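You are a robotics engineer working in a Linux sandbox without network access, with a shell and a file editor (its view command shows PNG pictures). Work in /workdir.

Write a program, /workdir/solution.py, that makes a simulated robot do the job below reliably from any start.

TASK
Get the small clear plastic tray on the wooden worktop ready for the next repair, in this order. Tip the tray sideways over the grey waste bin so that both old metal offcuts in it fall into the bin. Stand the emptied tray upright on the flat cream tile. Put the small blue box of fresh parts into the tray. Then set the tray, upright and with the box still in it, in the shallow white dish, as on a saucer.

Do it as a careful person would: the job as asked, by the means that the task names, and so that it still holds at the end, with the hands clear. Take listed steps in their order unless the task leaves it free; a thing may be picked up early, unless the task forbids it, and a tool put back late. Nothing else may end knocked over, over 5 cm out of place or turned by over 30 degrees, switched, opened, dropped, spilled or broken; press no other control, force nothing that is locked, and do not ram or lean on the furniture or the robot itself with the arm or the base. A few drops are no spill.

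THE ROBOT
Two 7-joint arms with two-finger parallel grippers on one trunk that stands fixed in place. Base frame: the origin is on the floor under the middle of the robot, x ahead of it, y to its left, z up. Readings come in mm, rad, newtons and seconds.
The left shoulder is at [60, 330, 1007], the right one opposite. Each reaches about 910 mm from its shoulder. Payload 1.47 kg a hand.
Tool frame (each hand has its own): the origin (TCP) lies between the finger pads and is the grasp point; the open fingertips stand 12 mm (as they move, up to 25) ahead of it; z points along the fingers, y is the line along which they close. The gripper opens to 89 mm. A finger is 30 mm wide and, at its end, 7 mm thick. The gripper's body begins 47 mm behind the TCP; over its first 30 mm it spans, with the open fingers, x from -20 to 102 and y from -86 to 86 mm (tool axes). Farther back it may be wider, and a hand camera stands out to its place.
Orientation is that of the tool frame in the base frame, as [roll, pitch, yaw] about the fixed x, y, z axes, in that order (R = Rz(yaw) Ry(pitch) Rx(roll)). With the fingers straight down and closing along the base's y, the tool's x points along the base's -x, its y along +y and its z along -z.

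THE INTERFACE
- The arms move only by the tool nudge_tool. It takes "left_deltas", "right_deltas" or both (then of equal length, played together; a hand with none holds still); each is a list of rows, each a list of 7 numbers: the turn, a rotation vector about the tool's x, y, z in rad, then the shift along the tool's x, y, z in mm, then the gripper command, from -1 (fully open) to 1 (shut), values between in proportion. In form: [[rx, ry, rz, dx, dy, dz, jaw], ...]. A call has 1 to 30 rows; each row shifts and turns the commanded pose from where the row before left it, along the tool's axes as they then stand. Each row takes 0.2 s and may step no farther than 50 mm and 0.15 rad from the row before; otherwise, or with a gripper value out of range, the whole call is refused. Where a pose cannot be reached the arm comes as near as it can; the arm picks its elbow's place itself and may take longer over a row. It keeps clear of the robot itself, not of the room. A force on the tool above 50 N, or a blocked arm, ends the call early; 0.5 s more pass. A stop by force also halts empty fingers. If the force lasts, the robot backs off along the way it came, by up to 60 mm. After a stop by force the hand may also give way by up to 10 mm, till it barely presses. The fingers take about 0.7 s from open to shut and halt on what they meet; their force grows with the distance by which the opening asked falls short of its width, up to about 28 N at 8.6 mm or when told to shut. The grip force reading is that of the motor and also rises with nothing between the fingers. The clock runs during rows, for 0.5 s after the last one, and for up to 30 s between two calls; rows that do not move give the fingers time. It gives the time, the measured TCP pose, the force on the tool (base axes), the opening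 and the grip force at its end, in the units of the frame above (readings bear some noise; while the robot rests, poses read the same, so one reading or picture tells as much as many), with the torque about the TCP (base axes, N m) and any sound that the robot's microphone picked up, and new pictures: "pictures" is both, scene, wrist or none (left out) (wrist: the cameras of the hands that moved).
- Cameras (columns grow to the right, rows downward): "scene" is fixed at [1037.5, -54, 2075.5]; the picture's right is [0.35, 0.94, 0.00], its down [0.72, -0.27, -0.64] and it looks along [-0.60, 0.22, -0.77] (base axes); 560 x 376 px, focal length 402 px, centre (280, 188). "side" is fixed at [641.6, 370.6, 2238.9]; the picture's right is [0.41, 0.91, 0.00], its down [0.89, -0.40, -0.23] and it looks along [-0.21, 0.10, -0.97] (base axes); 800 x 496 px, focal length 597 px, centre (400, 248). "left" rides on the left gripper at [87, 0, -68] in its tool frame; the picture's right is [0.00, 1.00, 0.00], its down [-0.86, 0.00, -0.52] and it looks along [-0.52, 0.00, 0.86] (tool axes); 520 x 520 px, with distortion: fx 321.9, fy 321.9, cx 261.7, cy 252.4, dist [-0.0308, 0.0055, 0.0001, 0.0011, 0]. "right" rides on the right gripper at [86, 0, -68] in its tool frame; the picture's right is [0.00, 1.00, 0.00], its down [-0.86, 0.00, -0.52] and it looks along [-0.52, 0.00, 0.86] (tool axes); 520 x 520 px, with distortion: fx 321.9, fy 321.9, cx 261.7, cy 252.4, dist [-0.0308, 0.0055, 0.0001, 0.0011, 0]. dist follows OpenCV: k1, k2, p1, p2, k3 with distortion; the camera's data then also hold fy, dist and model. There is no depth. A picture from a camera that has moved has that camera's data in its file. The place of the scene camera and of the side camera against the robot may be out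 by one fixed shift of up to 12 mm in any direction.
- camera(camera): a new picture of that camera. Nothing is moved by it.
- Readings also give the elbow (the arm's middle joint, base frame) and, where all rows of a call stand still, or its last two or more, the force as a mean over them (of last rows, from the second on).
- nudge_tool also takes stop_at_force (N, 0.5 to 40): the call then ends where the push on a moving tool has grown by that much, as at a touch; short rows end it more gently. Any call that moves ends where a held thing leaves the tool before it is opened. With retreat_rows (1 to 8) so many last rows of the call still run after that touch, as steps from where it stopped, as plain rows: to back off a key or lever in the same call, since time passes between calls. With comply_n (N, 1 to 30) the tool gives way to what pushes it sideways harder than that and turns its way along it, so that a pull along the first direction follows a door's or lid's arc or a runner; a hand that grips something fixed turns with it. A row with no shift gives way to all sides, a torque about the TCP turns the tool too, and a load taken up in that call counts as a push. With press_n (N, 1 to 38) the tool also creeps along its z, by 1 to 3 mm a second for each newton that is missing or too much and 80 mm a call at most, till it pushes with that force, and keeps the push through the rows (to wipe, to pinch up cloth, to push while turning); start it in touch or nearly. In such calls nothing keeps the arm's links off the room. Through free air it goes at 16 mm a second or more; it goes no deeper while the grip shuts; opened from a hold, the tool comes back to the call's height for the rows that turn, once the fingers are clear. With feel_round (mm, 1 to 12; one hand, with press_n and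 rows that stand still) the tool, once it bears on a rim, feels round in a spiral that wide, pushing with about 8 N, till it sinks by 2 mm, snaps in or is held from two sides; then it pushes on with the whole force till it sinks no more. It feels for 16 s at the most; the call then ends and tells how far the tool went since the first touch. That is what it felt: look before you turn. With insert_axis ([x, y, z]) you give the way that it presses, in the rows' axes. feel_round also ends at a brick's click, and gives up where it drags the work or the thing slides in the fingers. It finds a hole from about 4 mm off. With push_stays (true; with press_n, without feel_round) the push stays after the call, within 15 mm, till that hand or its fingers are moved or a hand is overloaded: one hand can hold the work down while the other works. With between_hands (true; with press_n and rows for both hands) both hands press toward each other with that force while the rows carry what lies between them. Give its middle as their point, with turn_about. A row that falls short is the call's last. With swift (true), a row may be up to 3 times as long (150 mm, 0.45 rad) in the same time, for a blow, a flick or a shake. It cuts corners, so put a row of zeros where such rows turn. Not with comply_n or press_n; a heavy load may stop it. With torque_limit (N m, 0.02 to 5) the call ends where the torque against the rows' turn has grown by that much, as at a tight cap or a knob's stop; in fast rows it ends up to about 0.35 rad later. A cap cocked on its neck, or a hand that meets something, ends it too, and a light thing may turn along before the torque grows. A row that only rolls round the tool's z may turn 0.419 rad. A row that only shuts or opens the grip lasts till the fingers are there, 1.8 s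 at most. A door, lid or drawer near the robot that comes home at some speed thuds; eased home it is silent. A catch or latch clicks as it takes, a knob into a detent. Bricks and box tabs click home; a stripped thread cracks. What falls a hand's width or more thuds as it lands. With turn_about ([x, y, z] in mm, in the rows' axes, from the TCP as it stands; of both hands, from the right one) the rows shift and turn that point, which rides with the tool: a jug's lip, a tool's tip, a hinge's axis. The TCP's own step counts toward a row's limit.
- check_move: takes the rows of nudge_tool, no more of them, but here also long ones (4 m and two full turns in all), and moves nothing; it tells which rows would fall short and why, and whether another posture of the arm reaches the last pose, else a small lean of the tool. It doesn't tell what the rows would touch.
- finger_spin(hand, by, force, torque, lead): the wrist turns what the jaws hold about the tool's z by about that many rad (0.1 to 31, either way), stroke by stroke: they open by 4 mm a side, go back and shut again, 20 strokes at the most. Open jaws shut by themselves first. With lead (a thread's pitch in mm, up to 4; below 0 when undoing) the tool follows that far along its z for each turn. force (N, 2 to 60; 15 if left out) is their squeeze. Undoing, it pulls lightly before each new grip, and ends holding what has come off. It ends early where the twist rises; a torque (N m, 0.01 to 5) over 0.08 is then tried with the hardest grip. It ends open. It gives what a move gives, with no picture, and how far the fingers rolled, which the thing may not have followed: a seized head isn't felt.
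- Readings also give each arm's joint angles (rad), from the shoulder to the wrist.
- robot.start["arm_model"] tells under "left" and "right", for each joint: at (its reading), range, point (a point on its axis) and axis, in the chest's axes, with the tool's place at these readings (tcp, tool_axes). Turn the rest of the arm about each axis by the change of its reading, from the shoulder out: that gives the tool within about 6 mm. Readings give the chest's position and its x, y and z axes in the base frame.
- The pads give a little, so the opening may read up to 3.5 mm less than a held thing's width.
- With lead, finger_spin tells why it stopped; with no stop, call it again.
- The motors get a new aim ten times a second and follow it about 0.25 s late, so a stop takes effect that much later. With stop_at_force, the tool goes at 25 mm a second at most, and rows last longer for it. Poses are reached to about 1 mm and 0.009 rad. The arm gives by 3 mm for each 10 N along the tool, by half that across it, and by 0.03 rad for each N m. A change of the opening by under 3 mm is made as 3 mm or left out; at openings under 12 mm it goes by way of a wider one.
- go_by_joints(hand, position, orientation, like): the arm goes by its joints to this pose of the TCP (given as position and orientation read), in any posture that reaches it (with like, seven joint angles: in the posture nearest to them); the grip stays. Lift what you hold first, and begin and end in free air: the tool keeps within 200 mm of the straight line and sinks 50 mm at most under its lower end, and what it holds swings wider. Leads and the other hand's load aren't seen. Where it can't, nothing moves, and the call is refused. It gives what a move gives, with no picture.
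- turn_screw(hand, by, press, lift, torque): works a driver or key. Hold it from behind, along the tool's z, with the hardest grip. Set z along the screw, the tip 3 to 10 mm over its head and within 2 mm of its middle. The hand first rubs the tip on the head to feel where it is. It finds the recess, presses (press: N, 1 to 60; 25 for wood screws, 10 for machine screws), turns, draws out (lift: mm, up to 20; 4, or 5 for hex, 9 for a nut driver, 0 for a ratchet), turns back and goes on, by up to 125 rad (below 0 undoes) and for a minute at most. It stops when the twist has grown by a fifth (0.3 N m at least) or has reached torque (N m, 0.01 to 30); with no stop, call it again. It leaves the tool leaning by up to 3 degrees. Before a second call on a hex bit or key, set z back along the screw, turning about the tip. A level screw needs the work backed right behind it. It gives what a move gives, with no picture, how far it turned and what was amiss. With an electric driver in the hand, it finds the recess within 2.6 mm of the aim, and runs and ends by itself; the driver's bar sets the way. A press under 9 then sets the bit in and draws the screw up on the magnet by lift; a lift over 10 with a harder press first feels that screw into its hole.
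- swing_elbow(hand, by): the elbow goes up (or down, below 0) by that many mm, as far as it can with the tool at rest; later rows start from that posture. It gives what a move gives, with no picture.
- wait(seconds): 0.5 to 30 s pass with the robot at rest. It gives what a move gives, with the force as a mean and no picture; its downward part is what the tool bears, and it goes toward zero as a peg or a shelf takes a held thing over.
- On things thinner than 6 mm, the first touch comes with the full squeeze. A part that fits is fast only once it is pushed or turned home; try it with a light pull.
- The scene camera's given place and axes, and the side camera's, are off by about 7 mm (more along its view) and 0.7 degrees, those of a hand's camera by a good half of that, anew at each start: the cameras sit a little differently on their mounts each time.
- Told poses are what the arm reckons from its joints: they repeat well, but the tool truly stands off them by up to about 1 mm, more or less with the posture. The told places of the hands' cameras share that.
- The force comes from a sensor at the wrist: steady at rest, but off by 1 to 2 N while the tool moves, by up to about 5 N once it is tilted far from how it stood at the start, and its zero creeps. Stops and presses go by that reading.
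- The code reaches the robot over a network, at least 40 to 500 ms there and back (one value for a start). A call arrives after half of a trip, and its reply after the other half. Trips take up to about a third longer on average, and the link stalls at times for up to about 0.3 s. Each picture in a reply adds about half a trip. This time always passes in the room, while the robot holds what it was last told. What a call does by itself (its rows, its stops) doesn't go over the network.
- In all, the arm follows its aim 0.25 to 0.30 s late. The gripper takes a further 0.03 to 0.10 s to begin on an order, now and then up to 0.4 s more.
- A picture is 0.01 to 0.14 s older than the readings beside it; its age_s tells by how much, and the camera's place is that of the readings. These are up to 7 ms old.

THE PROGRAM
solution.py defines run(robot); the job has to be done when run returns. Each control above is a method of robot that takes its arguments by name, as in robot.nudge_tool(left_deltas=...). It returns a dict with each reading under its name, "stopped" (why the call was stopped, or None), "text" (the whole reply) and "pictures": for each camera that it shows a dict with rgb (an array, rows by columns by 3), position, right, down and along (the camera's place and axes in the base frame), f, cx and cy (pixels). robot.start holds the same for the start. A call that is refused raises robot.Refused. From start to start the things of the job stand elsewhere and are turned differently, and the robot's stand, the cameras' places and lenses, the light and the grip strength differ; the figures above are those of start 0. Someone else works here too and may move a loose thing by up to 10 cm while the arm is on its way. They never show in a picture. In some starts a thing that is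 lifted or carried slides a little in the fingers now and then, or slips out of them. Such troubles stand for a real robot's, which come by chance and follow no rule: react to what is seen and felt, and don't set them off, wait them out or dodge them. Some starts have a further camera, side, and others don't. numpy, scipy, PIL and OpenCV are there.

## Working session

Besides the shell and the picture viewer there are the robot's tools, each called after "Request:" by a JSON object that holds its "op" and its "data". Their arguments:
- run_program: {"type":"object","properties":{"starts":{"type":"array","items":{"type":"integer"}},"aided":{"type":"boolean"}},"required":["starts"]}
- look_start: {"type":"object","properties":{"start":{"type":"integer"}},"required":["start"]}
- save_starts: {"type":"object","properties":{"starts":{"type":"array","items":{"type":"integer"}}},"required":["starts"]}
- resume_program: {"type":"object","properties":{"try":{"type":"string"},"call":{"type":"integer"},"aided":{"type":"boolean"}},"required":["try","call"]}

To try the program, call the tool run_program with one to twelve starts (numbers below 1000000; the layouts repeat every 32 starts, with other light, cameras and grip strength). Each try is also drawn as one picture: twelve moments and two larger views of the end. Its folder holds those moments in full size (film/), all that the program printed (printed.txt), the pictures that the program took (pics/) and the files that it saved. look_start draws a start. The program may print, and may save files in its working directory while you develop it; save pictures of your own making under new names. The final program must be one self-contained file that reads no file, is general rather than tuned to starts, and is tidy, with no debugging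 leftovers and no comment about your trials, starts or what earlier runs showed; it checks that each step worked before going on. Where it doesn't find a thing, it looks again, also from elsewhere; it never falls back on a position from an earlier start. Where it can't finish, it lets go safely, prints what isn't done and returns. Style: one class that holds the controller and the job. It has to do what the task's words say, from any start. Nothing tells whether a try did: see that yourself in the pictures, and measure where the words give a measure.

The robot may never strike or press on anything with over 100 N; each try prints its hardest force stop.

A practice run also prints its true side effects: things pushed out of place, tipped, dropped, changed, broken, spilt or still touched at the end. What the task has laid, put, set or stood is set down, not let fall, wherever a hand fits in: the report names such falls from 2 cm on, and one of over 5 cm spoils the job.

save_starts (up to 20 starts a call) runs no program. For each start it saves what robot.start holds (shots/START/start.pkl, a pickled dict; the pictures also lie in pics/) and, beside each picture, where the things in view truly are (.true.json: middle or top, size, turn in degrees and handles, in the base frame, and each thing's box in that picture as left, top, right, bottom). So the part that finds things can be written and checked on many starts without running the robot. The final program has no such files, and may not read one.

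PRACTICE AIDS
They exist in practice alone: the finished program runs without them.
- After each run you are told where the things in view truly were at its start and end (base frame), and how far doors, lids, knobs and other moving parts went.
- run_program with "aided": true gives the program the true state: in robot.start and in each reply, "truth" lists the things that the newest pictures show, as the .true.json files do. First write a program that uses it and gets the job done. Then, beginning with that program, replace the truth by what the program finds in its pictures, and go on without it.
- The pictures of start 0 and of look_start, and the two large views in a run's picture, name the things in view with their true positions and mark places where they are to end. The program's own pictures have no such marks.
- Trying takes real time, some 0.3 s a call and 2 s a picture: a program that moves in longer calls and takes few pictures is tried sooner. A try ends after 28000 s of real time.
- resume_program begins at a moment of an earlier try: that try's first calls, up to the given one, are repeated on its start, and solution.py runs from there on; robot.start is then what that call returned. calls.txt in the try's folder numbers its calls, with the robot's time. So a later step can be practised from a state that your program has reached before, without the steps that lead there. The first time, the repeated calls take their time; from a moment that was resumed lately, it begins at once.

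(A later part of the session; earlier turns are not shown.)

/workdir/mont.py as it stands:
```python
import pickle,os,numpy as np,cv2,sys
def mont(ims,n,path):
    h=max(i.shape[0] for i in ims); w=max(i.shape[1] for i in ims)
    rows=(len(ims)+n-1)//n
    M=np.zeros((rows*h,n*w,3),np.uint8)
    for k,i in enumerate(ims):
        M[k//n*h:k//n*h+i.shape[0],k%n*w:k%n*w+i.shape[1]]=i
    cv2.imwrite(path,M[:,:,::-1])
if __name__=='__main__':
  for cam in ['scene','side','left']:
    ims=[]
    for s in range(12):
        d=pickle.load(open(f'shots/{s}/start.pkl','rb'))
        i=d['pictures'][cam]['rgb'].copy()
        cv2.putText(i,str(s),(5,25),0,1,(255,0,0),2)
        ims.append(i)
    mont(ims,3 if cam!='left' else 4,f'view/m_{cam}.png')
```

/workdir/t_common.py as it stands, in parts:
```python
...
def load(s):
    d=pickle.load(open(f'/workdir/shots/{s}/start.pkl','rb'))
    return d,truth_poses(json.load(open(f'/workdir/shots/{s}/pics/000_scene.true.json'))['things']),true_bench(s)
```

Request:
{"op": "run_program", "data": {"starts": [81,82,83,84,85,86,87,88,89,90,91,92]}}

```text
start 81: the program ran to its end; ended at 185 s after 97 calls; force stops 0; side effects: none; picture: runs/029_start81/film.png
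truly, at the start (base frame, mm): screw tray middle [607.0, -143.0, 904.0], turned 55.0 degrees; waste bin middle [537.0, 141.0, 1030.0], turned -48.0 degrees; ceramic soldering tile middle [704.0, -226.0, 901.0], turned 169.0 degrees; motors box middle [684.0, -28.0, 912.0], turned -99.0 degrees; screw tray top [607.0, -143.0, 899.0], turned 55.0 degrees; parts dish middle [773.0, -91.0, 903.0], turned -129.0 degrees
truly, at the end (base frame, mm): screw tray middle [772.0, -91.0, 908.0], turned 141.0 degrees; waste bin middle [537.0, 141.0, 1030.0], turned -48.0 degrees; ceramic soldering tile middle [704.0, -226.0, 901.0], turned 169.0 degrees; motors box middle [770.0, -92.0, 920.0], turned -40.0 degrees; screw tray top [772.0, -91.0, 903.0], turned 141.0 degrees; parts dish middle [773.0, -91.0, 903.0], turned -129.0 degrees
truly, parts that move: cameras drawer slides from 0 (shut) to 130 (open) mm: 0 at the start, 0 to 0 on the way, 0 at the end; motors drawer slides from 0 (shut) to 130 (open) mm: 0 at the start, 0 to 0 on the way, 0 at the end; kitchen scale tare button slides from 0 (shut) to 2 (open) mm: -0 at the start, -0 to -0 on the way, -0 at the end; shields drawer slides from 0 (shut) to 130 (open) mm: 0 at the start, 0 to 0 on the way, 0 at the end; grey cupboard drawer slides from 0 (shut) to 475 (open) mm: 0 at the start, 0 to 0 on the way, 0 at the end; boards drawer slides from 0 (shut) to 130 (open) mm: 0 at the start, 0 to 0 on the way, 0 at the end; picks drawer slides from 0 (shut) to 130 (open) mm: 0 at the start, 0 to 0 on the way, 0 at the end; tested drawer slides from 0 (shut) to 130 (open) mm: 0 at the start, 0 to 0 on the way, 0 at the end
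The job is done.

start 82: the program ran to its end; ended at 159 s after 95 calls; force stops 0; side effects: none; picture: runs/029_start82/film.png
truly, at the start (base frame, mm): screw tray middle [643.0, -171.0, 904.0], turned -178.0 degrees; waste bin middle [466.0, 37.0, 1030.0], turned -52.0 degrees; ceramic soldering tile middle [714.0, -327.0, 901.0], turned 165.0 degrees; motors box middle [687.0, -78.0, 912.0], turned -96.0 degrees; screw tray top [643.0, -171.0, 899.0], turned -178.0 degrees; parts dish middle [783.0, -211.0, 903.0], turned 48.0 degrees
truly, at the end (base frame, mm): screw tray middle [780.0, -214.0, 908.0], turned -42.0 degrees; waste bin middle [466.0, 37.0, 1030.0], turned -52.0 degrees; ceramic soldering tile middle [714.0, -327.0, 901.0], turned 165.0 degrees; motors box middle [778.0, -220.0, 920.0], turned 49.0 degrees; screw tray top [780.0, -214.0, 903.0], turned -42.0 degrees; parts dish middle [783.0, -211.0, 903.0], turned 48.0 degrees
truly, parts that move: cameras drawer slides from 0 (shut) to 130 (open) mm: 0 at the start, 0 to 0 on the way, 0 at the end; motors drawer slides from 0 (shut) to 130 (open) mm: 0 at the start, 0 to 0 on the way, 0 at the end; kitchen scale tare button slides from 0 (shut) to 2 (open) mm: -0 at the start, -0 to -0 on the way, -0 at the end; shields drawer slides from 0 (shut) to 130 (open) mm: 0 at the start, 0 to 0 on the way, 0 at the end; boards drawer slides from 0 (shut) to 130 (open) mm: 0 at the start, 0 to 0 on the way, 0 at the end; picks drawer slides from 0 (shut) to 130 (open) mm: 0 at the start, 0 to 0 on the way, 0 at the end; grey cupboard drawer slides from 0 (shut) to 475 (open) mm: 0 at the start, 0 to 0 on the way, 0 at the end; tested drawer slides from 0 (shut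) to 130 (open) mm: 0 at the start, 0 to 0 on the way, 0 at the end
The job is done.

start 83: the program ran to its end; ended at 185 s after 104 calls; force stops 0; side effects: none; picture: runs/029_start83/film.png
truly, at the start (base frame, mm): screw tray middle [636.0, -142.0, 904.0], turned -70.0 degrees; waste bin middle [547.0, 78.0, 1030.0], turned 29.0 degrees; metal offcut middle [650.0, -137.0, 900.0], turned -70.0 degrees; metal offcut middle [622.0, -147.0, 900.0], turned -70.0 degrees; ceramic soldering tile middle [751.0, -249.0, 901.0], turned 31.0 degrees; motors box middle [704.0, -28.0, 912.0], turned -43.0 degrees; screw tray top [636.0, -142.0, 899.0], turned -70.0 degrees; parts dish middle [832.0, -74.0, 903.0], turned 137.0 degrees
truly, at the end (base frame, mm): screw tray middle [828.0, -71.0, 908.0], turned 47.0 degrees; waste bin middle [547.0, 78.0, 1030.0], turned 29.0 degrees; ceramic soldering tile middle [751.0, -249.0, 901.0], turned 31.0 degrees; motors box middle [825.0, -65.0, 920.0], turned 46.0 degrees; screw tray top [828.0, -71.0, 903.0], turned 47.0 degrees; parts dish middle [832.0, -74.0, 903.0], turned 137.0 degrees
truly, parts that move: cameras drawer slides from 0 (shut) to 130 (open) mm: 0 at the start, 0 to 0 on the way, 0 at the end; motors drawer slides from 0 (shut) to 130 (open) mm: 0 at the start, 0 to 0 on the way, 0 at the end; shields drawer slides from 0 (shut) to 130 (open) mm: 0 at the start, 0 to 0 on the way, 0 at the end; kitchen scale tare button slides from 0 (shut) to 2 (open) mm: -0 at the start, -0 to -0 on the way, -0 at the end; boards drawer slides from 0 (shut) to 130 (open) mm: 0 at the start, 0 to 0 on the way, 0 at the end; picks drawer slides from 0 (shut) to 130 (open) mm: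 0 at the start, 0 to 0 on the way, 0 at the end; tested drawer slides from 0 (shut) to 130 (open) mm: 0 at the start, 0 to 0 on the way, 0 at the end; ports drawer slides from 0 (shut) to 130 (open) mm: 0 at the start, 0 to 0 on the way, 0 at the end
The job is done.

start 84: the program ran to its end; ended at 146 s after 94 calls; force stops 0; side effects: none; picture: runs/029_start84/film.png
truly, at the start (base frame, mm): screw tray middle [625.0, -232.0, 904.0], turned 144.0 degrees; waste bin middle [550.0, 62.0, 1030.0], turned 75.0 degrees; ceramic soldering tile middle [699.0, -155.0, 901.0], turned 124.0 degrees; motors box middle [844.0, -37.0, 912.0], turned 160.0 degrees; screw tray top [625.0, -232.0, 899.0], turned 144.0 degrees; parts dish middle [875.0, -134.0, 903.0], turned 48.0 degrees
truly, at the end (base frame, mm): screw tray middle [874.0, -134.0, 908.0], turned 137.0 degrees; waste bin middle [550.0, 62.0, 1030.0], turned 75.0 degrees; ceramic soldering tile middle [699.0, -155.0, 901.0], turned 124.0 degrees; motors box middle [872.0, -134.0, 920.0], turned 137.0 degrees; screw tray top [874.0, -134.0, 903.0], turned 137.0 degrees; parts dish middle [875.0, -134.0, 903.0], turned 48.0 degrees
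truly, parts that move: cameras drawer slides from 0 (shut) to 130 (open) mm: 0 at the start, 0 to 0 on the way, 0 at the end; motors drawer slides from 0 (shut) to 130 (open) mm: 0 at the start, 0 to 0 on the way, 0 at the end; shields drawer slides from 0 (shut) to 130 (open) mm: 0 at the start, 0 to 0 on the way, 0 at the end; grey cupboard drawer slides from 0 (shut) to 475 (open) mm: 0 at the start, 0 to 0 on the way, 0 at the end; kitchen scale tare button slides from 0 (shut) to 2 (open) mm: -0 at the start, -0 to -0 on the way, -0 at the end; boards drawer slides from 0 (shut) to 130 (open) mm: 0 at the start, 0 to 0 on the way, 0 at the end; picks drawer slides from 0 (shut) to 130 (open) mm: 0 at the start, 0 to 0 on the way, 0 at the end; tested drawer slides from 0 (shut) to 130 (open) mm: 0 at the start, 0 to 0 on the way, 0 at the end
The job is done.

start 85: the program ran to its end; ended at 199 s after 118 calls; force stops 0; side effects: none; picture: runs/029_start85/film.png
truly, at the start (base frame, mm): screw tray middle [605.0, -51.0, 904.0], turned -106.0 degrees; waste bin middle [515.0, 122.0, 1030.0], turned 45.0 degrees; metal offcut middle [591.0, -47.0, 900.0], turned -106.0 degrees; ceramic soldering tile middle [678.0, -194.0, 901.0], turned 8.0 degrees; motors box middle [774.0, 2.0, 912.0], turned 141.0 degrees; screw tray top [605.0, -51.0, 899.0], turned -106.0 degrees; parts dish middle [808.0, -115.0, 903.0], turned 132.0 degrees; masking tape middle [699.0, 291.0, 907.0], turned 45.0 degrees; cable box middle [831.0, 244.0, 1337.0], turned -42.0 degrees
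truly, at the end (base frame, mm): screw tray middle [810.0, -119.0, 908.0], turned -138.0 degrees; waste bin middle [515.0, 122.0, 1030.0], turned 45.0 degrees; ceramic soldering tile middle [678.0, -194.0, 901.0], turned 8.0 degrees; motors box middle [816.0, -125.0, 920.0], turned 43.0 degrees; screw tray top [810.0, -119.0, 903.0], turned -138.0 degrees; parts dish middle [808.0, -115.0, 903.0], turned 132.0 degrees; masking tape middle [699.0, 291.0, 907.0], turned 45.0 degrees; cable box middle [831.0, 244.0, 1337.0], turned -42.0 degrees
truly, parts that move: cameras drawer slides from 0 (shut) to 130 (open) mm: 0 at the start, 0 to 0 on the way, 0 at the end; kitchen scale tare button slides from 0 (shut) to 2 (open) mm: -0 at the start, -0 to -0 on the way, -0 at the end; motors drawer slides from 0 (shut) to 130 (open) mm: 0 at the start, 0 to 0 on the way, 0 at the end; grey cupboard drawer slides from 0 (shut) to 475 (open) mm: 0 at the start, 0 to 0 on the way, 0 at the end; shields drawer slides from 0 (shut) to 130 (open) mm: 0 at the start, 0 to 0 on the way, 0 at the end; boards drawer slides from 0 (shut) to 130 (open) mm: 0 at the start, 0 to 0 on the way, 0 at the end; picks drawer slides from 0 (shut) to 130 (open) mm: 0 at the start, 0 to 0 on the way, 0 at the end; tested drawer slides from 0 (shut) to 130 (open) mm: 0 at the start, 0 to 0 on the way, 0 at the end
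The job is done.

start 86: the program ran to its end; ended at 211 s after 103 calls; force stops 0; side effects: none; picture: runs/029_start86/film.png
truly, at the start (base frame, mm): screw tray middle [628.0, -184.0, 904.0], turned -108.0 degrees; waste bin middle [559.0, 160.0, 1030.0], turned -132.0 degrees; metal offcut middle [642.0, -188.0, 900.0], turned -108.0 degrees; metal offcut middle [614.0, -179.0, 900.0], turned -108.0 degrees; ceramic soldering tile middle [742.0, -259.0, 901.0], turned -15.0 degrees; motors box middle [800.0, 86.0, 912.0], turned -122.0 degrees; screw tray top [628.0, -184.0, 899.0], turned -108.0 degrees; parts dish middle [738.0, -9.0, 903.0], turned 164.0 degrees
truly, at the end (base frame, mm): screw tray middle [737.0, -8.0, 908.0], turned -108.0 degrees; waste bin middle [559.0, 160.0, 1030.0], turned -132.0 degrees; ceramic soldering tile middle [742.0, -259.0, 901.0], turned -15.0 degrees; motors box middle [749.0, -10.0, 920.0], turned 162.0 degrees; screw tray top [737.0, -8.0, 903.0], turned -108.0 degrees; parts dish middle [739.0, -4.0, 903.0], turned 164.0 degrees
truly, parts that move: cameras drawer slides from 0 (shut) to 130 (open) mm: 0 at the start, 0 to 0 on the way, 0 at the end; motors drawer slides from 0 (shut) to 130 (open) mm: 0 at the start, 0 to 0 on the way, 0 at the end; grey cupboard drawer slides from 0 (shut) to 475 (open) mm: 0 at the start, 0 to 0 on the way, 0 at the end; shields drawer slides from 0 (shut) to 130 (open) mm: 0 at the start, 0 to 0 on the way, 0 at the end; kitchen scale tare button slides from 0 (shut) to 2 (open) mm: -0 at the start, -0 to -0 on the way, -0 at the end; picks drawer slides from 0 (shut) to 130 (open) mm: 0 at the start, 0 to 0 on the way, 0 at the end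; tested drawer slides from 0 (shut) to 130 (open) mm: 0 at the start, 0 to 0 on the way, 0 at the end; boards drawer slides from 0 (shut) to 130 (open) mm: 0 at the start, 0 to 0 on the way, 0 at the end
The job is done.

start 87: the program ran to its end; ended at 194 s after 101 calls; force stops 0; side effects: none; picture: runs/029_start87/film.png
truly, at the start (base frame, mm): screw tray middle [654.0, -100.0, 904.0], turned 133.0 degrees; waste bin middle [526.0, 116.0, 1030.0], turned 122.0 degrees; metal offcut middle [643.0, -110.0, 900.0], turned 133.0 degrees; ceramic soldering tile middle [753.0, -182.0, 901.0], turned 27.0 degrees; motors box middle [777.0, 56.0, 912.0], turned -105.0 degrees; screw tray top [654.0, -100.0, 899.0], turned 133.0 degrees; parts dish middle [870.0, -93.0, 903.0], turned 143.0 degrees
truly, at the end (base frame, mm): screw tray middle [874.0, -96.0, 908.0], turned 53.0 degrees; waste bin middle [526.0, 116.0, 1030.0], turned 122.0 degrees; ceramic soldering tile middle [753.0, -182.0, 901.0], turned 27.0 degrees; motors box middle [880.0, -102.0, 920.0], turned -125.0 degrees; screw tray top [874.0, -96.0, 903.0], turned 53.0 degrees; parts dish middle [870.0, -93.0, 903.0], turned 143.0 degrees
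truly, parts that move: cameras drawer slides from 0 (shut) to 130 (open) mm: 0 at the start, 0 to 0 on the way, 0 at the end; kitchen scale tare button slides from 0 (shut) to 2 (open) mm: -0 at the start, -0 to -0 on the way, -0 at the end; motors drawer slides from 0 (shut) to 130 (open) mm: 0 at the start, 0 to 0 on the way, 0 at the end; grey cupboard drawer slides from 0 (shut) to 475 (open) mm: 0 at the start, 0 to 0 on the way, 0 at the end; shields drawer slides from 0 (shut) to 130 (open) mm: 0 at the start, 0 to 0 on the way, 0 at the end; boards drawer slides from 0 (shut) to 130 (open) mm: 0 at the start, 0 to 0 on the way, 0 at the end; picks drawer slides from 0 (shut) to 130 (open) mm: 0 at the start, 0 to 0 on the way, 0 at the end; tested drawer slides from 0 (shut) to 130 (open) mm: 0 at the start, 0 to 0 on the way, 0 at the end
The job is done.

start 88: the program ran to its end; ended at 182 s after 98 calls; force stops 0; side effects: none; picture: runs/029_start88/film.png
truly, at the start (base frame, mm): screw tray middle [627.0, -112.0, 904.0], turned -55.0 degrees; waste bin middle [597.0, 167.0, 1030.0], turned 136.0 degrees; metal offcut middle [615.0, -121.0, 900.0], turned -55.0 degrees; ceramic soldering tile middle [734.0, -187.0, 901.0], turned -122.0 degrees; motors box middle [773.0, -49.0, 912.0], turned -68.0 degrees; screw tray top [627.0, -112.0, 899.0], turned -55.0 degrees; parts dish middle [880.0, -108.0, 903.0], turned 17.0 degrees
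truly, at the end (base frame, mm): screw tray middle [879.0, -110.0, 908.0], turned -72.0 degrees; waste bin middle [597.0, 167.0, 1030.0], turned 137.0 degrees; ceramic soldering tile middle [734.0, -187.0, 901.0], turned -122.0 degrees; motors box middle [880.0, -110.0, 920.0], turned -71.0 degrees; screw tray top [879.0, -110.0, 903.0], turned -72.0 degrees; parts dish middle [880.0, -109.0, 903.0], turned 17.0 degrees
truly, parts that move: cameras drawer slides from 0 (shut) to 130 (open) mm: 0 at the start, 0 to 0 on the way, 0 at the end; motors drawer slides from 0 (shut) to 130 (open) mm: 0 at the start, 0 to 0 on the way, 0 at the end; kitchen scale tare button slides from 0 (shut) to 2 (open) mm: -0 at the start, -0 to -0 on the way, -0 at the end; shields drawer slides from 0 (shut) to 130 (open) mm: 0 at the start, 0 to 0 on the way, 0 at the end; grey cupboard drawer slides from 0 (shut) to 475 (open) mm: 0 at the start, 0 to 0 on the way, 0 at the end; boards drawer slides from 0 (shut) to 130 (open) mm: 0 at the start, 0 to 0 on the way, 0 at the end; picks drawer slides from 0 (shut) to 130 (open) mm: 0 at the start, 0 to 0 on the way, 0 at the end; tested drawer slides from 0 (shut) to 130 (open) mm: 0 at the start, 0 to 0 on the way, 0 at the end
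The job is done.

start 89: the program ran to its end; ended at 158 s after 101 calls; force stops 0; side effects: none; picture: runs/029_start89/film.png
truly, at the start (base frame, mm): screw tray middle [716.0, -13.0, 904.0], turned 150.0 degrees; waste bin middle [538.0, 93.0, 1030.0], turned -129.0 degrees; ceramic soldering tile middle [747.0, -270.0, 901.0], turned 138.0 degrees; motors box middle [684.0, -200.0, 912.0], turned -123.0 degrees; screw tray top [716.0, -13.0, 899.0], turned 150.0 degrees; parts dish middle [858.0, -141.0, 903.0], turned -123.0 degrees; cable box middle [831.0, 244.0, 1337.0], turned -42.0 degrees
truly, at the end (base frame, mm): screw tray middle [862.0, -136.0, 908.0], turned -33.0 degrees; waste bin middle [538.0, 93.0, 1030.0], turned -129.0 degrees; ceramic soldering tile middle [747.0, -270.0, 901.0], turned 138.0 degrees; motors box middle [868.0, -125.0, 920.0], turned 147.0 degrees; screw tray top [862.0, -136.0, 903.0], turned -33.0 degrees; parts dish middle [858.0, -141.0, 903.0], turned -123.0 degrees; cable box middle [831.0, 244.0, 1337.0], turned -42.0 degrees
truly, parts that move: cameras drawer slides from 0 (shut) to 130 (open) mm: 0 at the start, 0 to 0 on the way, 0 at the end; kitchen scale tare button slides from 0 (shut) to 2 (open) mm: -0 at the start, -0 to -0 on the way, -0 at the end; grey cupboard drawer slides from 0 (shut) to 475 (open) mm: 0 at the start, 0 to 0 on the way, 0 at the end; motors drawer slides from 0 (shut) to 130 (open) mm: 0 at the start, 0 to 0 on the way, 0 at the end; shields drawer slides from 0 (shut) to 130 (open) mm: 0 at the start, 0 to 0 on the way, 0 at the end; boards drawer slides from 0 (shut) to 130 (open) mm: 0 at the start, 0 to 0 on the way, 0 at the end; picks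 drawer slides from 0 (shut) to 130 (open) mm: 0 at the start, 0 to 0 on the way, 0 at the end; tested drawer slides from 0 (shut) to 130 (open) mm: 0 at the start, 0 to 0 on the way, 0 at the end
The job is done.

start 90: the program ran to its end; ended at 163 s after 106 calls; force stops 0; side effects: none; picture: runs/029_start90/film.png
truly, at the start (base frame, mm): screw tray middle [639.0, -180.0, 904.0], turned -146.0 degrees; waste bin middle [506.0, 67.0, 1030.0], turned 45.0 degrees; ceramic soldering tile middle [734.0, -259.0, 901.0], turned 80.0 degrees; motors box middle [699.0, 1.0, 912.0], turned -66.0 degrees; screw tray top [639.0, -180.0, 899.0], turned -146.0 degrees; parts dish middle [810.0, -138.0, 903.0], turned 45.0 degrees; cable box middle [831.0, 244.0, 1337.0], turned -42.0 degrees; masking tape middle [689.0, 237.0, 907.0], turned 45.0 degrees
truly, at the end (base frame, mm): screw tray middle [809.0, -138.0, 908.0], turned -45.0 degrees; waste bin middle [506.0, 67.0, 1030.0], turned 45.0 degrees; ceramic soldering tile middle [734.0, -259.0, 901.0], turned 80.0 degrees; motors box middle [807.0, -141.0, 920.0], turned -45.0 degrees; screw tray top [809.0, -138.0, 903.0], turned -45.0 degrees; parts dish middle [810.0, -138.0, 903.0], turned 45.0 degrees; cable box middle [831.0, 244.0, 1337.0], turned -42.0 degrees; masking tape middle [689.0, 237.0, 907.0], turned 45.0 degrees
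truly, parts that move: cameras drawer slides from 0 (shut) to 130 (open) mm: 0 at the start, 0 to 0 on the way, 0 at the end; motors drawer slides from 0 (shut) to 130 (open) mm: 0 at the start, 0 to 0 on the way, 0 at the end; kitchen scale tare button slides from 0 (shut) to 2 (open) mm: -0 at the start, -0 to -0 on the way, -0 at the end; shields drawer slides from 0 (shut) to 130 (open) mm: 0 at the start, 0 to 0 on the way, 0 at the end; grey cupboard drawer slides from 0 (shut) to 475 (open) mm: 0 at the start, 0 to 0 on the way, 0 at the end; picks drawer slides from 0 (shut) to 130 (open) mm: 0 at the start, 0 to 0 on the way, 0 at the end; tested drawer slides from 0 (shut) to 130 (open) mm: 0 at the start, 0 to 0 on the way, 0 at the end; boards drawer slides from 0 (shut) to 130 (open) mm: 0 at the start, 0 to 0 on the way, 0 at the end
The job is done.

start 91: the program ran to its end; ended at 145 s after 96 calls; force stops 0; side effects: none; picture: runs/029_start91/film.png
truly, at the start (base frame, mm): screw tray middle [678.0, -78.0, 904.0], turned 176.0 degrees; waste bin middle [477.0, 72.0, 1030.0], turned -120.0 degrees; ceramic soldering tile middle [696.0, -249.0, 901.0], turned -41.0 degrees; motors box middle [810.0, -55.0, 912.0], turned -46.0 degrees; screw tray top [678.0, -78.0, 899.0], turned 176.0 degrees; parts dish middle [746.0, 11.0, 903.0], turned -46.0 degrees; cable box middle [831.0, 244.0, 1337.0], turned -42.0 degrees
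truly, at the end (base frame, mm): screw tray middle [741.0, 14.0, 908.0], turned 44.0 degrees; waste bin middle [477.0, 72.0, 1030.0], turned -120.0 degrees; ceramic soldering tile middle [696.0, -249.0, 901.0], turned -41.0 degrees; motors box middle [734.0, 21.0, 920.0], turned -46.0 degrees; screw tray top [741.0, 14.0, 903.0], turned 44.0 degrees; parts dish middle [746.0, 11.0, 903.0], turned -46.0 degrees; cable box middle [831.0, 244.0, 1337.0], turned -42.0 degrees
truly, parts that move: cameras drawer slides from 0 (shut) to 130 (open) mm: 0 at the start, 0 to 0 on the way, 0 at the end; motors drawer slides from 0 (shut) to 130 (open) mm: 0 at the start, 0 to 0 on the way, 0 at the end; kitchen scale tare button slides from 0 (shut) to 2 (open) mm: -0 at the start, -0 to -0 on the way, -0 at the end; boards drawer slides from 0 (shut) to 130 (open) mm: 0 at the start, 0 to 0 on the way, 0 at the end; shields drawer slides from 0 (shut) to 130 (open) mm: 0 at the start, 0 to 0 on the way, 0 at the end; picks drawer slides from 0 (shut) to 130 (open) mm: 0 at the start, 0 to 0 on the way, 0 at the end; grey cupboard drawer slides from 0 (shut) to 475 (open) mm: 0 at the start, 0 to 0 on the way, 0 at the end; tested drawer slides from 0 (shut) to 130 (open) mm: 0 at the start, 0 to 0 on the way, 0 at the end
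The job is done.

start 92: the program ran to its end; ended at 185 s after 106 calls; force stops 0; side effects: none; picture: runs/029_start92/film.png
truly, at the start (base frame, mm): screw tray middle [651.0, -28.0, 904.0], turned -101.0 degrees; waste bin middle [590.0, 188.0, 1030.0], turned 51.0 degrees; metal offcut middle [636.0, -25.0, 900.0], turned -101.0 degrees; ceramic soldering tile middle [767.0, -177.0, 901.0], turned 14.0 degrees; motors box middle [803.0, 40.0, 912.0], turned 54.0 degrees; screw tray top [651.0, -28.0, 899.0], turned -101.0 degrees; parts dish middle [841.0, -71.0, 903.0], turned -49.0 degrees
truly, at the end (base frame, mm): screw tray middle [845.0, -75.0, 908.0], turned -140.0 degrees; waste bin middle [590.0, 188.0, 1030.0], turned 51.0 degrees; ceramic soldering tile middle [766.0, -177.0, 901.0], turned 14.0 degrees; motors box middle [852.0, -81.0, 920.0], turned -49.0 degrees; screw tray top [845.0, -75.0, 903.0], turned -140.0 degrees; parts dish middle [841.0, -71.0, 903.0], turned -49.0 degrees
truly, parts that move: cameras drawer slides from 0 (shut) to 130 (open) mm: 0 at the start, 0 to 0 on the way, 0 at the end; motors drawer slides from 0 (shut) to 130 (open) mm: 0 at the start, 0 to 0 on the way, 0 at the end; kitchen scale tare button slides from 0 (shut) to 2 (open) mm: -0 at the start, -0 to -0 on the way, -0 at the end; shields drawer slides from 0 (shut) to 130 (open) mm: 0 at the start, 0 to 0 on the way, 0 at the end; boards drawer slides from 0 (shut) to 130 (open) mm: 0 at the start, 0 to 0 on the way, 0 at the end; picks drawer slides from 0 (shut) to 130 (open) mm: 0 at the start, 0 to 0 on the way, 0 at the end; grey cupboard drawer slides from 0 (shut) to 475 (open) mm: 0 at the start, 0 to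 0 on the way, 0 at the end; tested drawer slides from 0 (shut) to 130 (open) mm: 0 at the start, 0 to 0 on the way, 0 at the end
The job is done.
```

View /workdir/runs/029_start85/film.png

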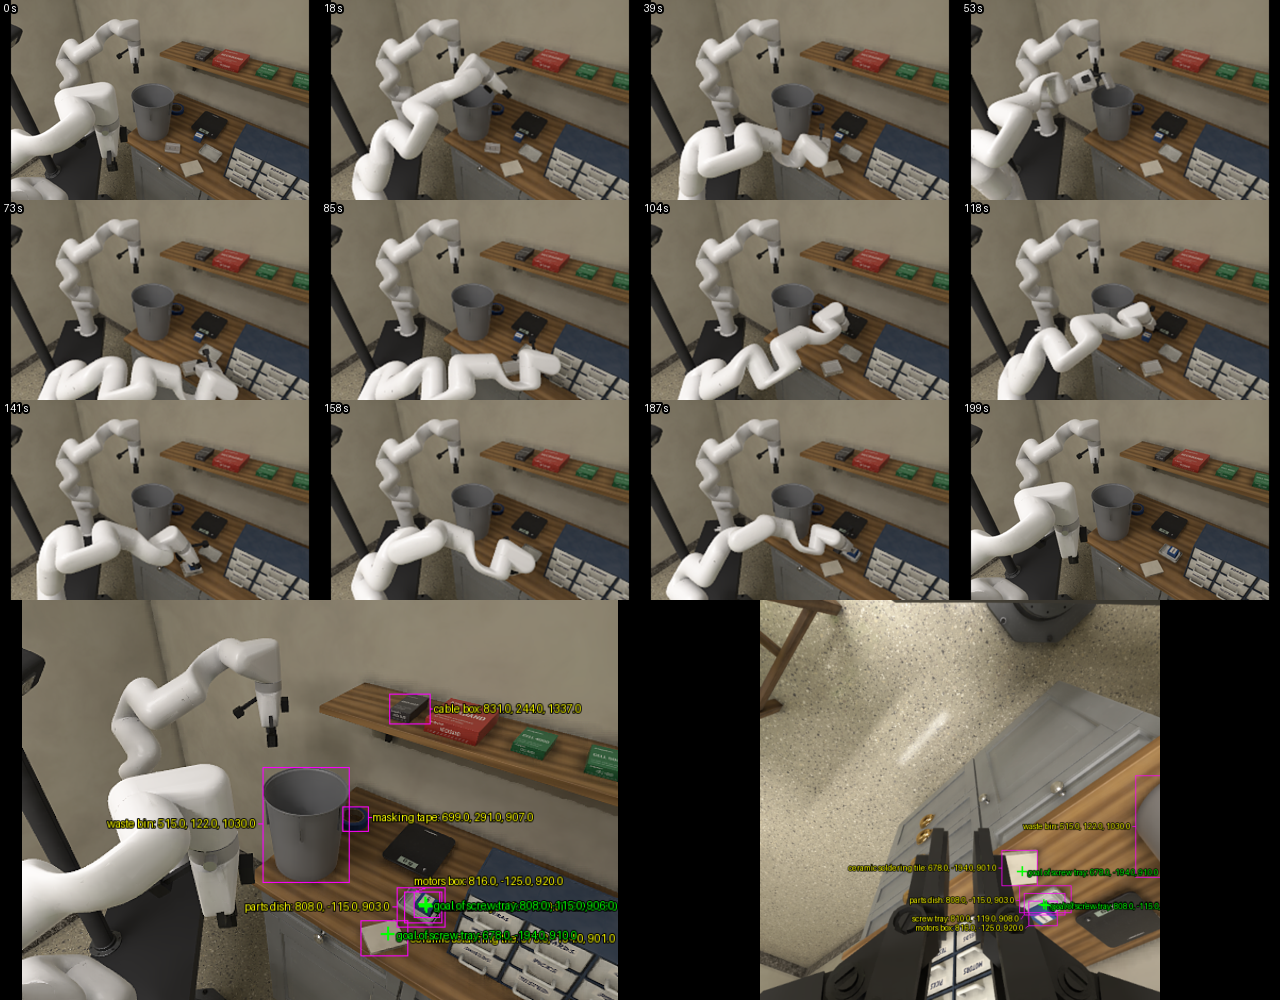

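```bash
cd /workdir; ls runs/029_start85 runs/029_start85/film; ls runs/029_start85/pics | head -70 | tr '\n' ' '; head -c 1500 runs/029_start85/calls.txt | head -8; python -c "
import json,glob; f=sorted(glob.glob('runs/029_start85/pics/*.json'))[8]; print(f,open(f).read()[:600])"
```

```text
runs/029_start85:
calls.txt
film
film.png
pics
printed.txt
solution.py

runs/029_start85/film:
00_0s.png
01_18s.png
02_39s.png
03_53s.png
04_73s.png
05_85s.png
06_104s.png
07_118s.png
08_141s.png
09_158s.png
10_187s.png
11_199s.png
000_left.json 000_left.png 000_right.json 000_right.png 000_scene.json 000_scene.png 000_side.json 000_side.png 007_right.json 007_right.png 015_right.json 015_right.png 017_right.json 017_right.png 022_right.json 022_right.png 025_right.json 025_right.png 027_right.json 027_right.png 030_right.json 030_right.png 031_right.json 031_right.png 035_right.json 035_right.png 038_right.json 038_right.png 040_right.json 040_right.png 043_right.json 043_right.png 051_right.json 051_right.png 058_right.json 058_right.png 061_right.json 061_right.png 072_right.json 072_right.png 077_right.json 077_right.png 079_right.json 079_right.png 085_right.json 085_right.png 088_right.json 088_right.png 090_right.json 090_right.png 092_right.json 092_right.png 095_right.json 095_right.png 103_right.json 103_right.png 109_right.json 109_right.png 112_right.json 112_right.png 120_right.json 120_right.png 122_right.json 122_right.png 124_right.json 124_right.png 126_right.json 126_right.png 129_right.json 129_right.png 1 2.8 s nudge_tool
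2 4.6 s go_by_joints
3 6.5 s go_by_joints
4 8.3 s go_by_joints
5 10.2 s go_by_joints
6 10.5 s camera
7 18.1 s nudge_tool
8 20.0 s go_by_joints
runs/029_start85/pics/025_right.json {"position": [636.0, -84.2, 1098.0], "right": [0.9572, -0.2893, 0.0049], "down": [-0.2509, -0.8385, -0.4838], "along": [0.144, 0.4619, -0.8751], "f": 321.9, "cx": 261.7, "cy": 252.4, "fy": 321.9, "dist": [-0.0308, 0.0055, 0.0001, 0.0011, 0], "model": "radial", "age_s": 0.093}
```

```bash
cd /workdir; cat > t_poured.py <<'E'
import sys,glob,json,cv2,numpy as np
from mont import mont
ims=[]
for d in sorted(glob.glob(f'runs/{sys.argv[1]}_start*'),key=lambda d:int(d.split('start')[1])):
    F=[f for f in sorted(glob.glob(d+'/pics/*.json')) if '/000_' not in f]; P=[json.load(open(f))['position'] for f in F]
    ks=[k for k in range(1,len(F)-1) if P[k][2]>1180 and np.abs(np.subtract(P[k],P[k-1])).max()<1]
    n=len(open(d+'/calls.txt').readlines())
    for k,t in ((ks[0],'before'),(ks[-1]+1,f'after {len(ks)}')):
        im=cv2.imread(F[k][:-4]+'png')[:,:,::-1]; im=np.clip(im*(110/np.median(im))**.5,0,255).astype(np.uint8)
        im=cv2.resize(im[20:440,50:470],(300,300),interpolation=cv2.INTER_AREA); cv2.putText(im,d.split('start')[1]+' '+t,(3,15),0,.5,(255,0,255),1); ims.append(im)
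mont(ims,6,'view/m.png')
E
python t_poured.py 029
```

```text
Traceback (most recent call last):
  File "/workdir/t_poured.py", line 8, in <module>
    for k,t in ((ks[0],'before'),(ks[-1]+1,f'after {len(ks)}')):
                 ~~^^^
IndexError: list index out of range
```

View /workdir/view/m.png

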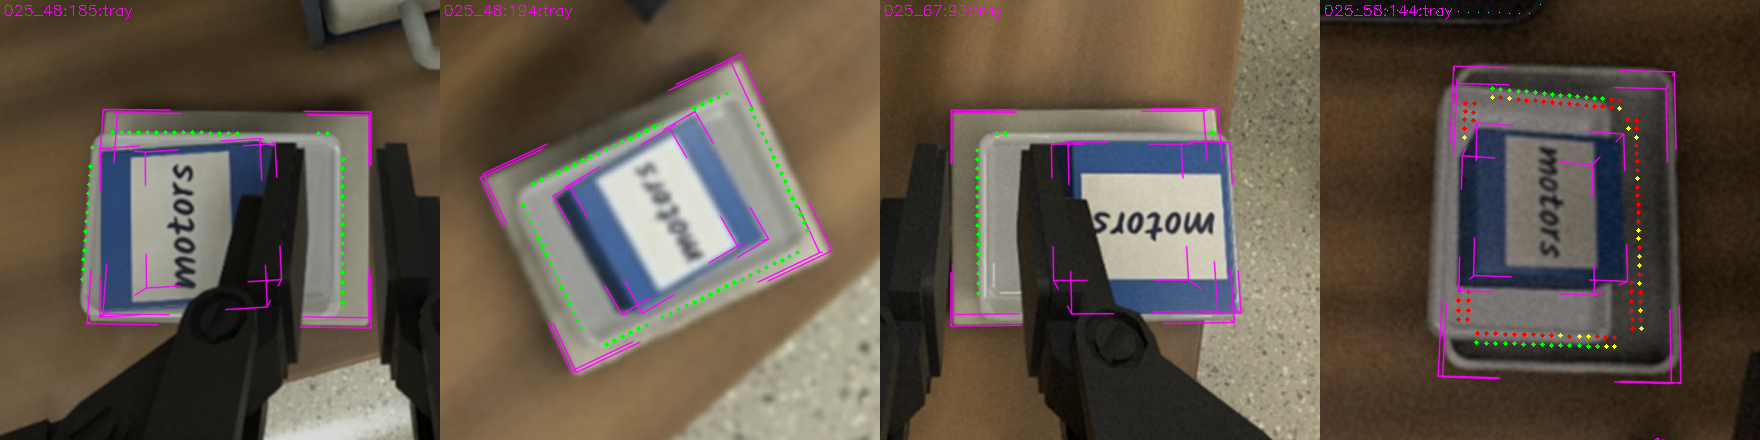

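```bash
cd /workdir; cat > t_poured.py <<'E'
import sys,glob,json,cv2,numpy as np
from mont import mont
ims=[]
for d in sorted(glob.glob(f'runs/{sys.argv[1]}_start*'),key=lambda d:int(d.split('start')[1])):
    F=[f for f in sorted(glob.glob(d+'/pics/*.json')) if '/000_' not in f]
    C=[l.split()[-1] for l in open(d+'/calls.txt')]; cams=[i for i,c in enumerate(C) if c=='camera']
    ks=[k for k in range(1,len(cams)) if cams[k]==cams[k-1]+1]
    print(d,len(F),len(cams),ks,[json.load(open(F[k]))['position'] for k in ks])
    for k,t in ((ks[0],'before'),(ks[-1]+1,f'after {len(ks)}')):
        im=cv2.imread(F[k][:-4]+'png')[:,:,::-1]; im=np.clip(im*(110/np.median(im))**.5,0,255).astype(np.uint8)
        im=cv2.resize(im[20:440,50:470],(300,300),interpolation=cv2.INTER_AREA); cv2.putText(im,d.split('start')[1]+' '+t,(3,15),0,.5,(255,0,255),1); ims.append(im)
mont(ims,6,'view/m.png')
E
python t_poured.py 029
```

```text
runs/029_start81 29 29 [7] [[493.4, 161.6, 1331.6]]
runs/029_start82 29 29 [7] [[493.0, 53.7, 1364.8]]
runs/029_start83 29 29 [7] [[552.9, 107.4, 1314.4]]
runs/029_start84 29 29 [7] [[578.1, 46.4, 1322.9]]
runs/029_start85 32 32 [7] [[559.0, 37.2, 1379.1]]
runs/029_start86 30 30 [7] [[508.4, 173.7, 1329.3]]
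runs/029_start87 29 29 [7] [[537.8, 112.4, 1312.2]]
runs/029_start88 29 29 [7] [[532.8, 115.4, 1345.8]]
runs/029_start89 29 29 [7] [[486.2, 83.2, 1352.7]]
runs/029_start90 32 32 [7] [[537.0, 87.9, 1320.8]]
runs/029_start91 29 29 [7] [[475.9, 102.5, 1347.1]]
runs/029_start92 29 29 [7] [[529.8, 191.6, 1365.7]]
```

```bash
cd /workdir && md5sum solution.py && wc -l solution.py && ls
```

```text
166d207ae60589cd64c0e38d9b7f9291  solution.py
2032 solution.py
bench_est.pkl
build.sh
cam_true.pkl
d.sh
dev
devbase.py
dump.py
ed.py
empty.pkl
exp1.py
exp2.py
exp3.py
fing_D.npy
kin.py
lib.py
mont.py
moved.pkl
moved_old.pkl
pics
pinch.pkl
rows.pkl
rows2.pkl
rows3.pkl
rows4.pkl
runs
shots
solution.py
src
src_c8a
src_c9a
src_c9b
start0
t_aslant.py
t_bench.py
t_bin.py
t_binerr.py
t_bintrack.py
t_blue.py
t_boxcal.py
t_calls.py
t_carry.py
t_common.py
t_data.py
t_dbg.py
t_dbg2.py
t_dbg3.py
t_empty.py
t_empty2.py
t_fing.py
t_fit.py
t_held.py
t_held2.py
t_held3.py
t_hold.py
t_host.py
t_lab.py
t_lean.py
t_look.py
t_m.py
t_moved.py
t_moved2.py
t_none.py
t_off.py
t_off2.py
t_perch.py
t_pinch.py
t_plan.py
t_poured.py
t_prof.py
t_pv.py
t_replay.py
t_robust.py
t_rot.py
t_search.py
t_slides.py
t_tile.py
t_tint.py
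t_width.py
view
vis.py
```

View /workdir/view/m.png

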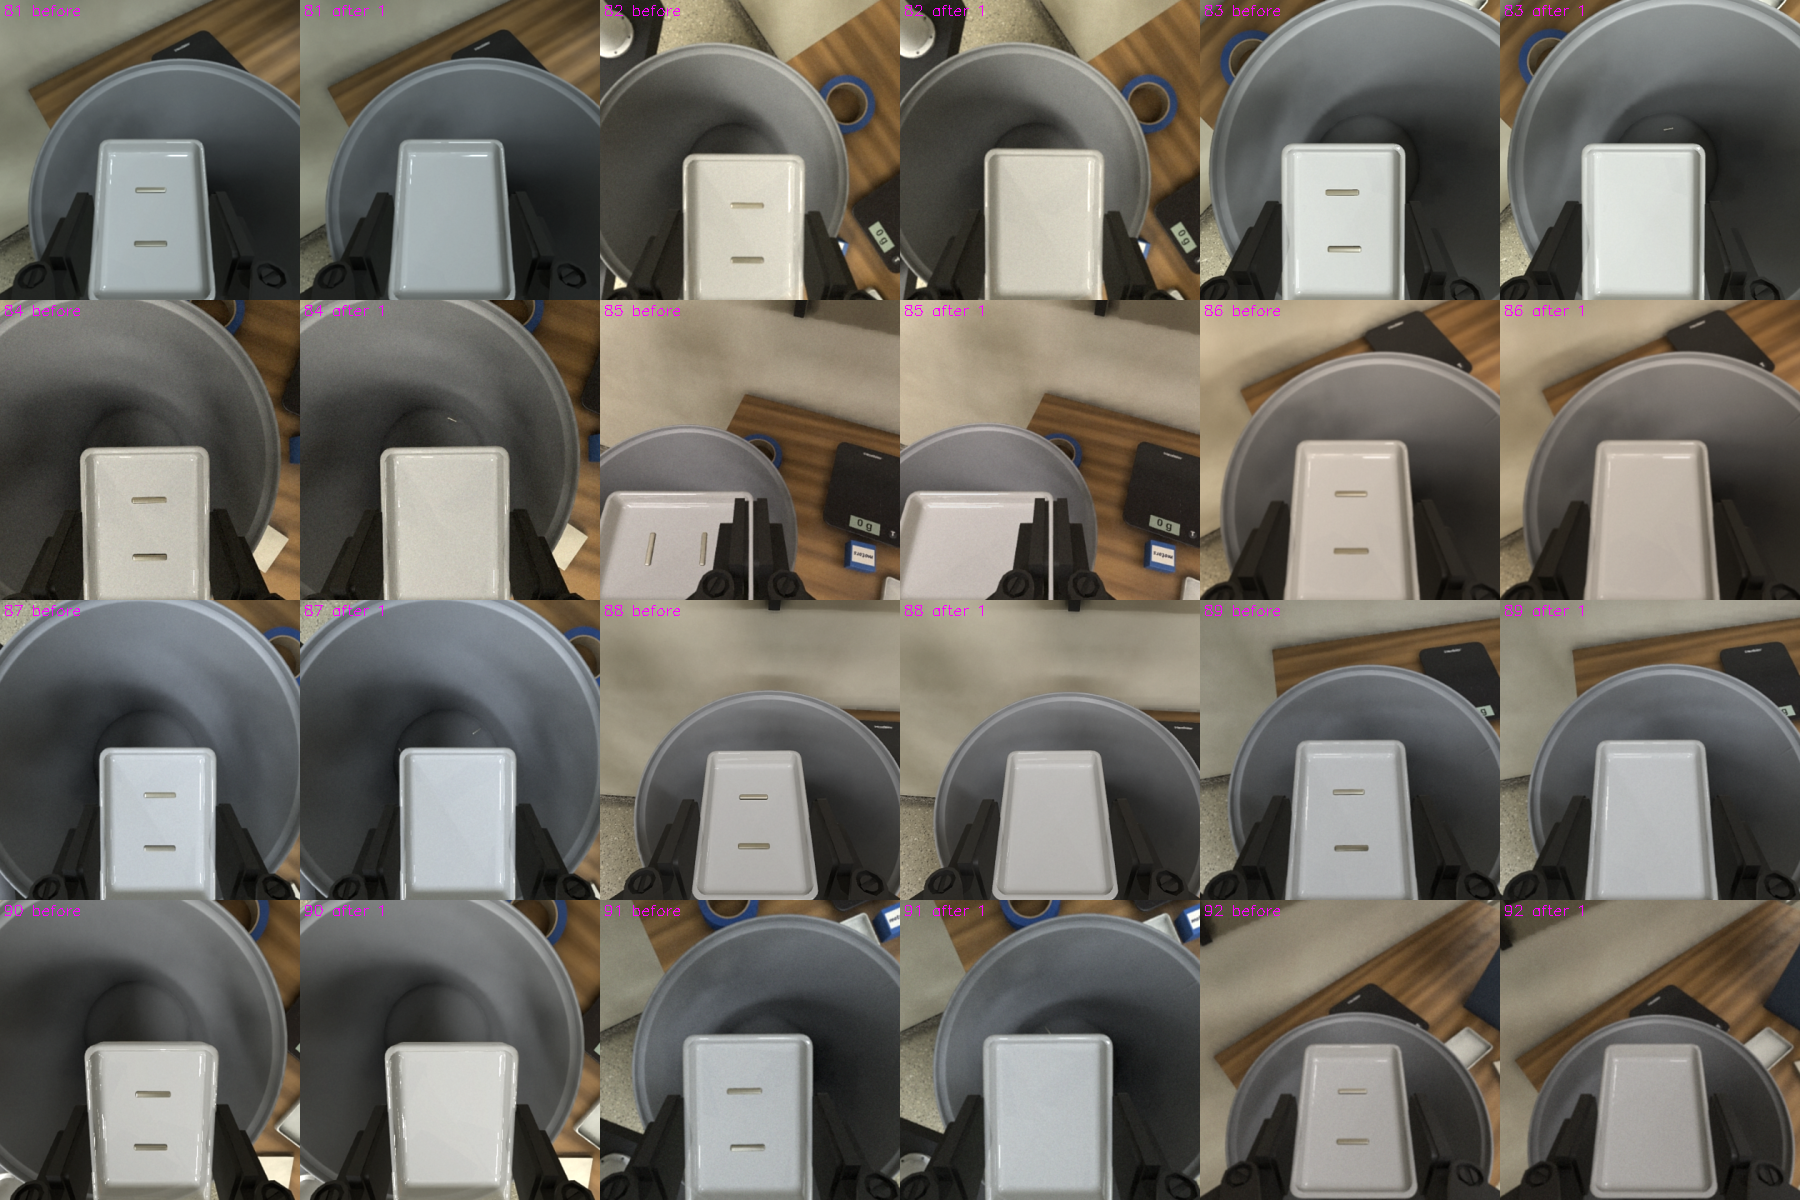

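```bash
cd /workdir && ls runs | tail -30; for s in 85 86 90; do d=$(ls -d runs/029*_$s runs/029*/*$s* 2>/dev/null | head -1); echo "== $s $d"; cat $d/printed.txt; done
```

```text
026_start48
026_start58
026_start59
026_start67
027_start69
027_start70
027_start71
027_start72
027_start73
027_start74
027_start75
027_start76
027_start77
027_start78
027_start79
027_start80
028_start69
028_start73
029_start81
029_start82
029_start83
029_start84
029_start85
029_start86
029_start87
029_start88
029_start89
029_start90
029_start91
029_start92
== 85 
== 86 
== 90 cat: /printed.txt: No such file or directory
cat: /printed.txt: No such file or directory
cat: /printed.txt: No such file or directory
```

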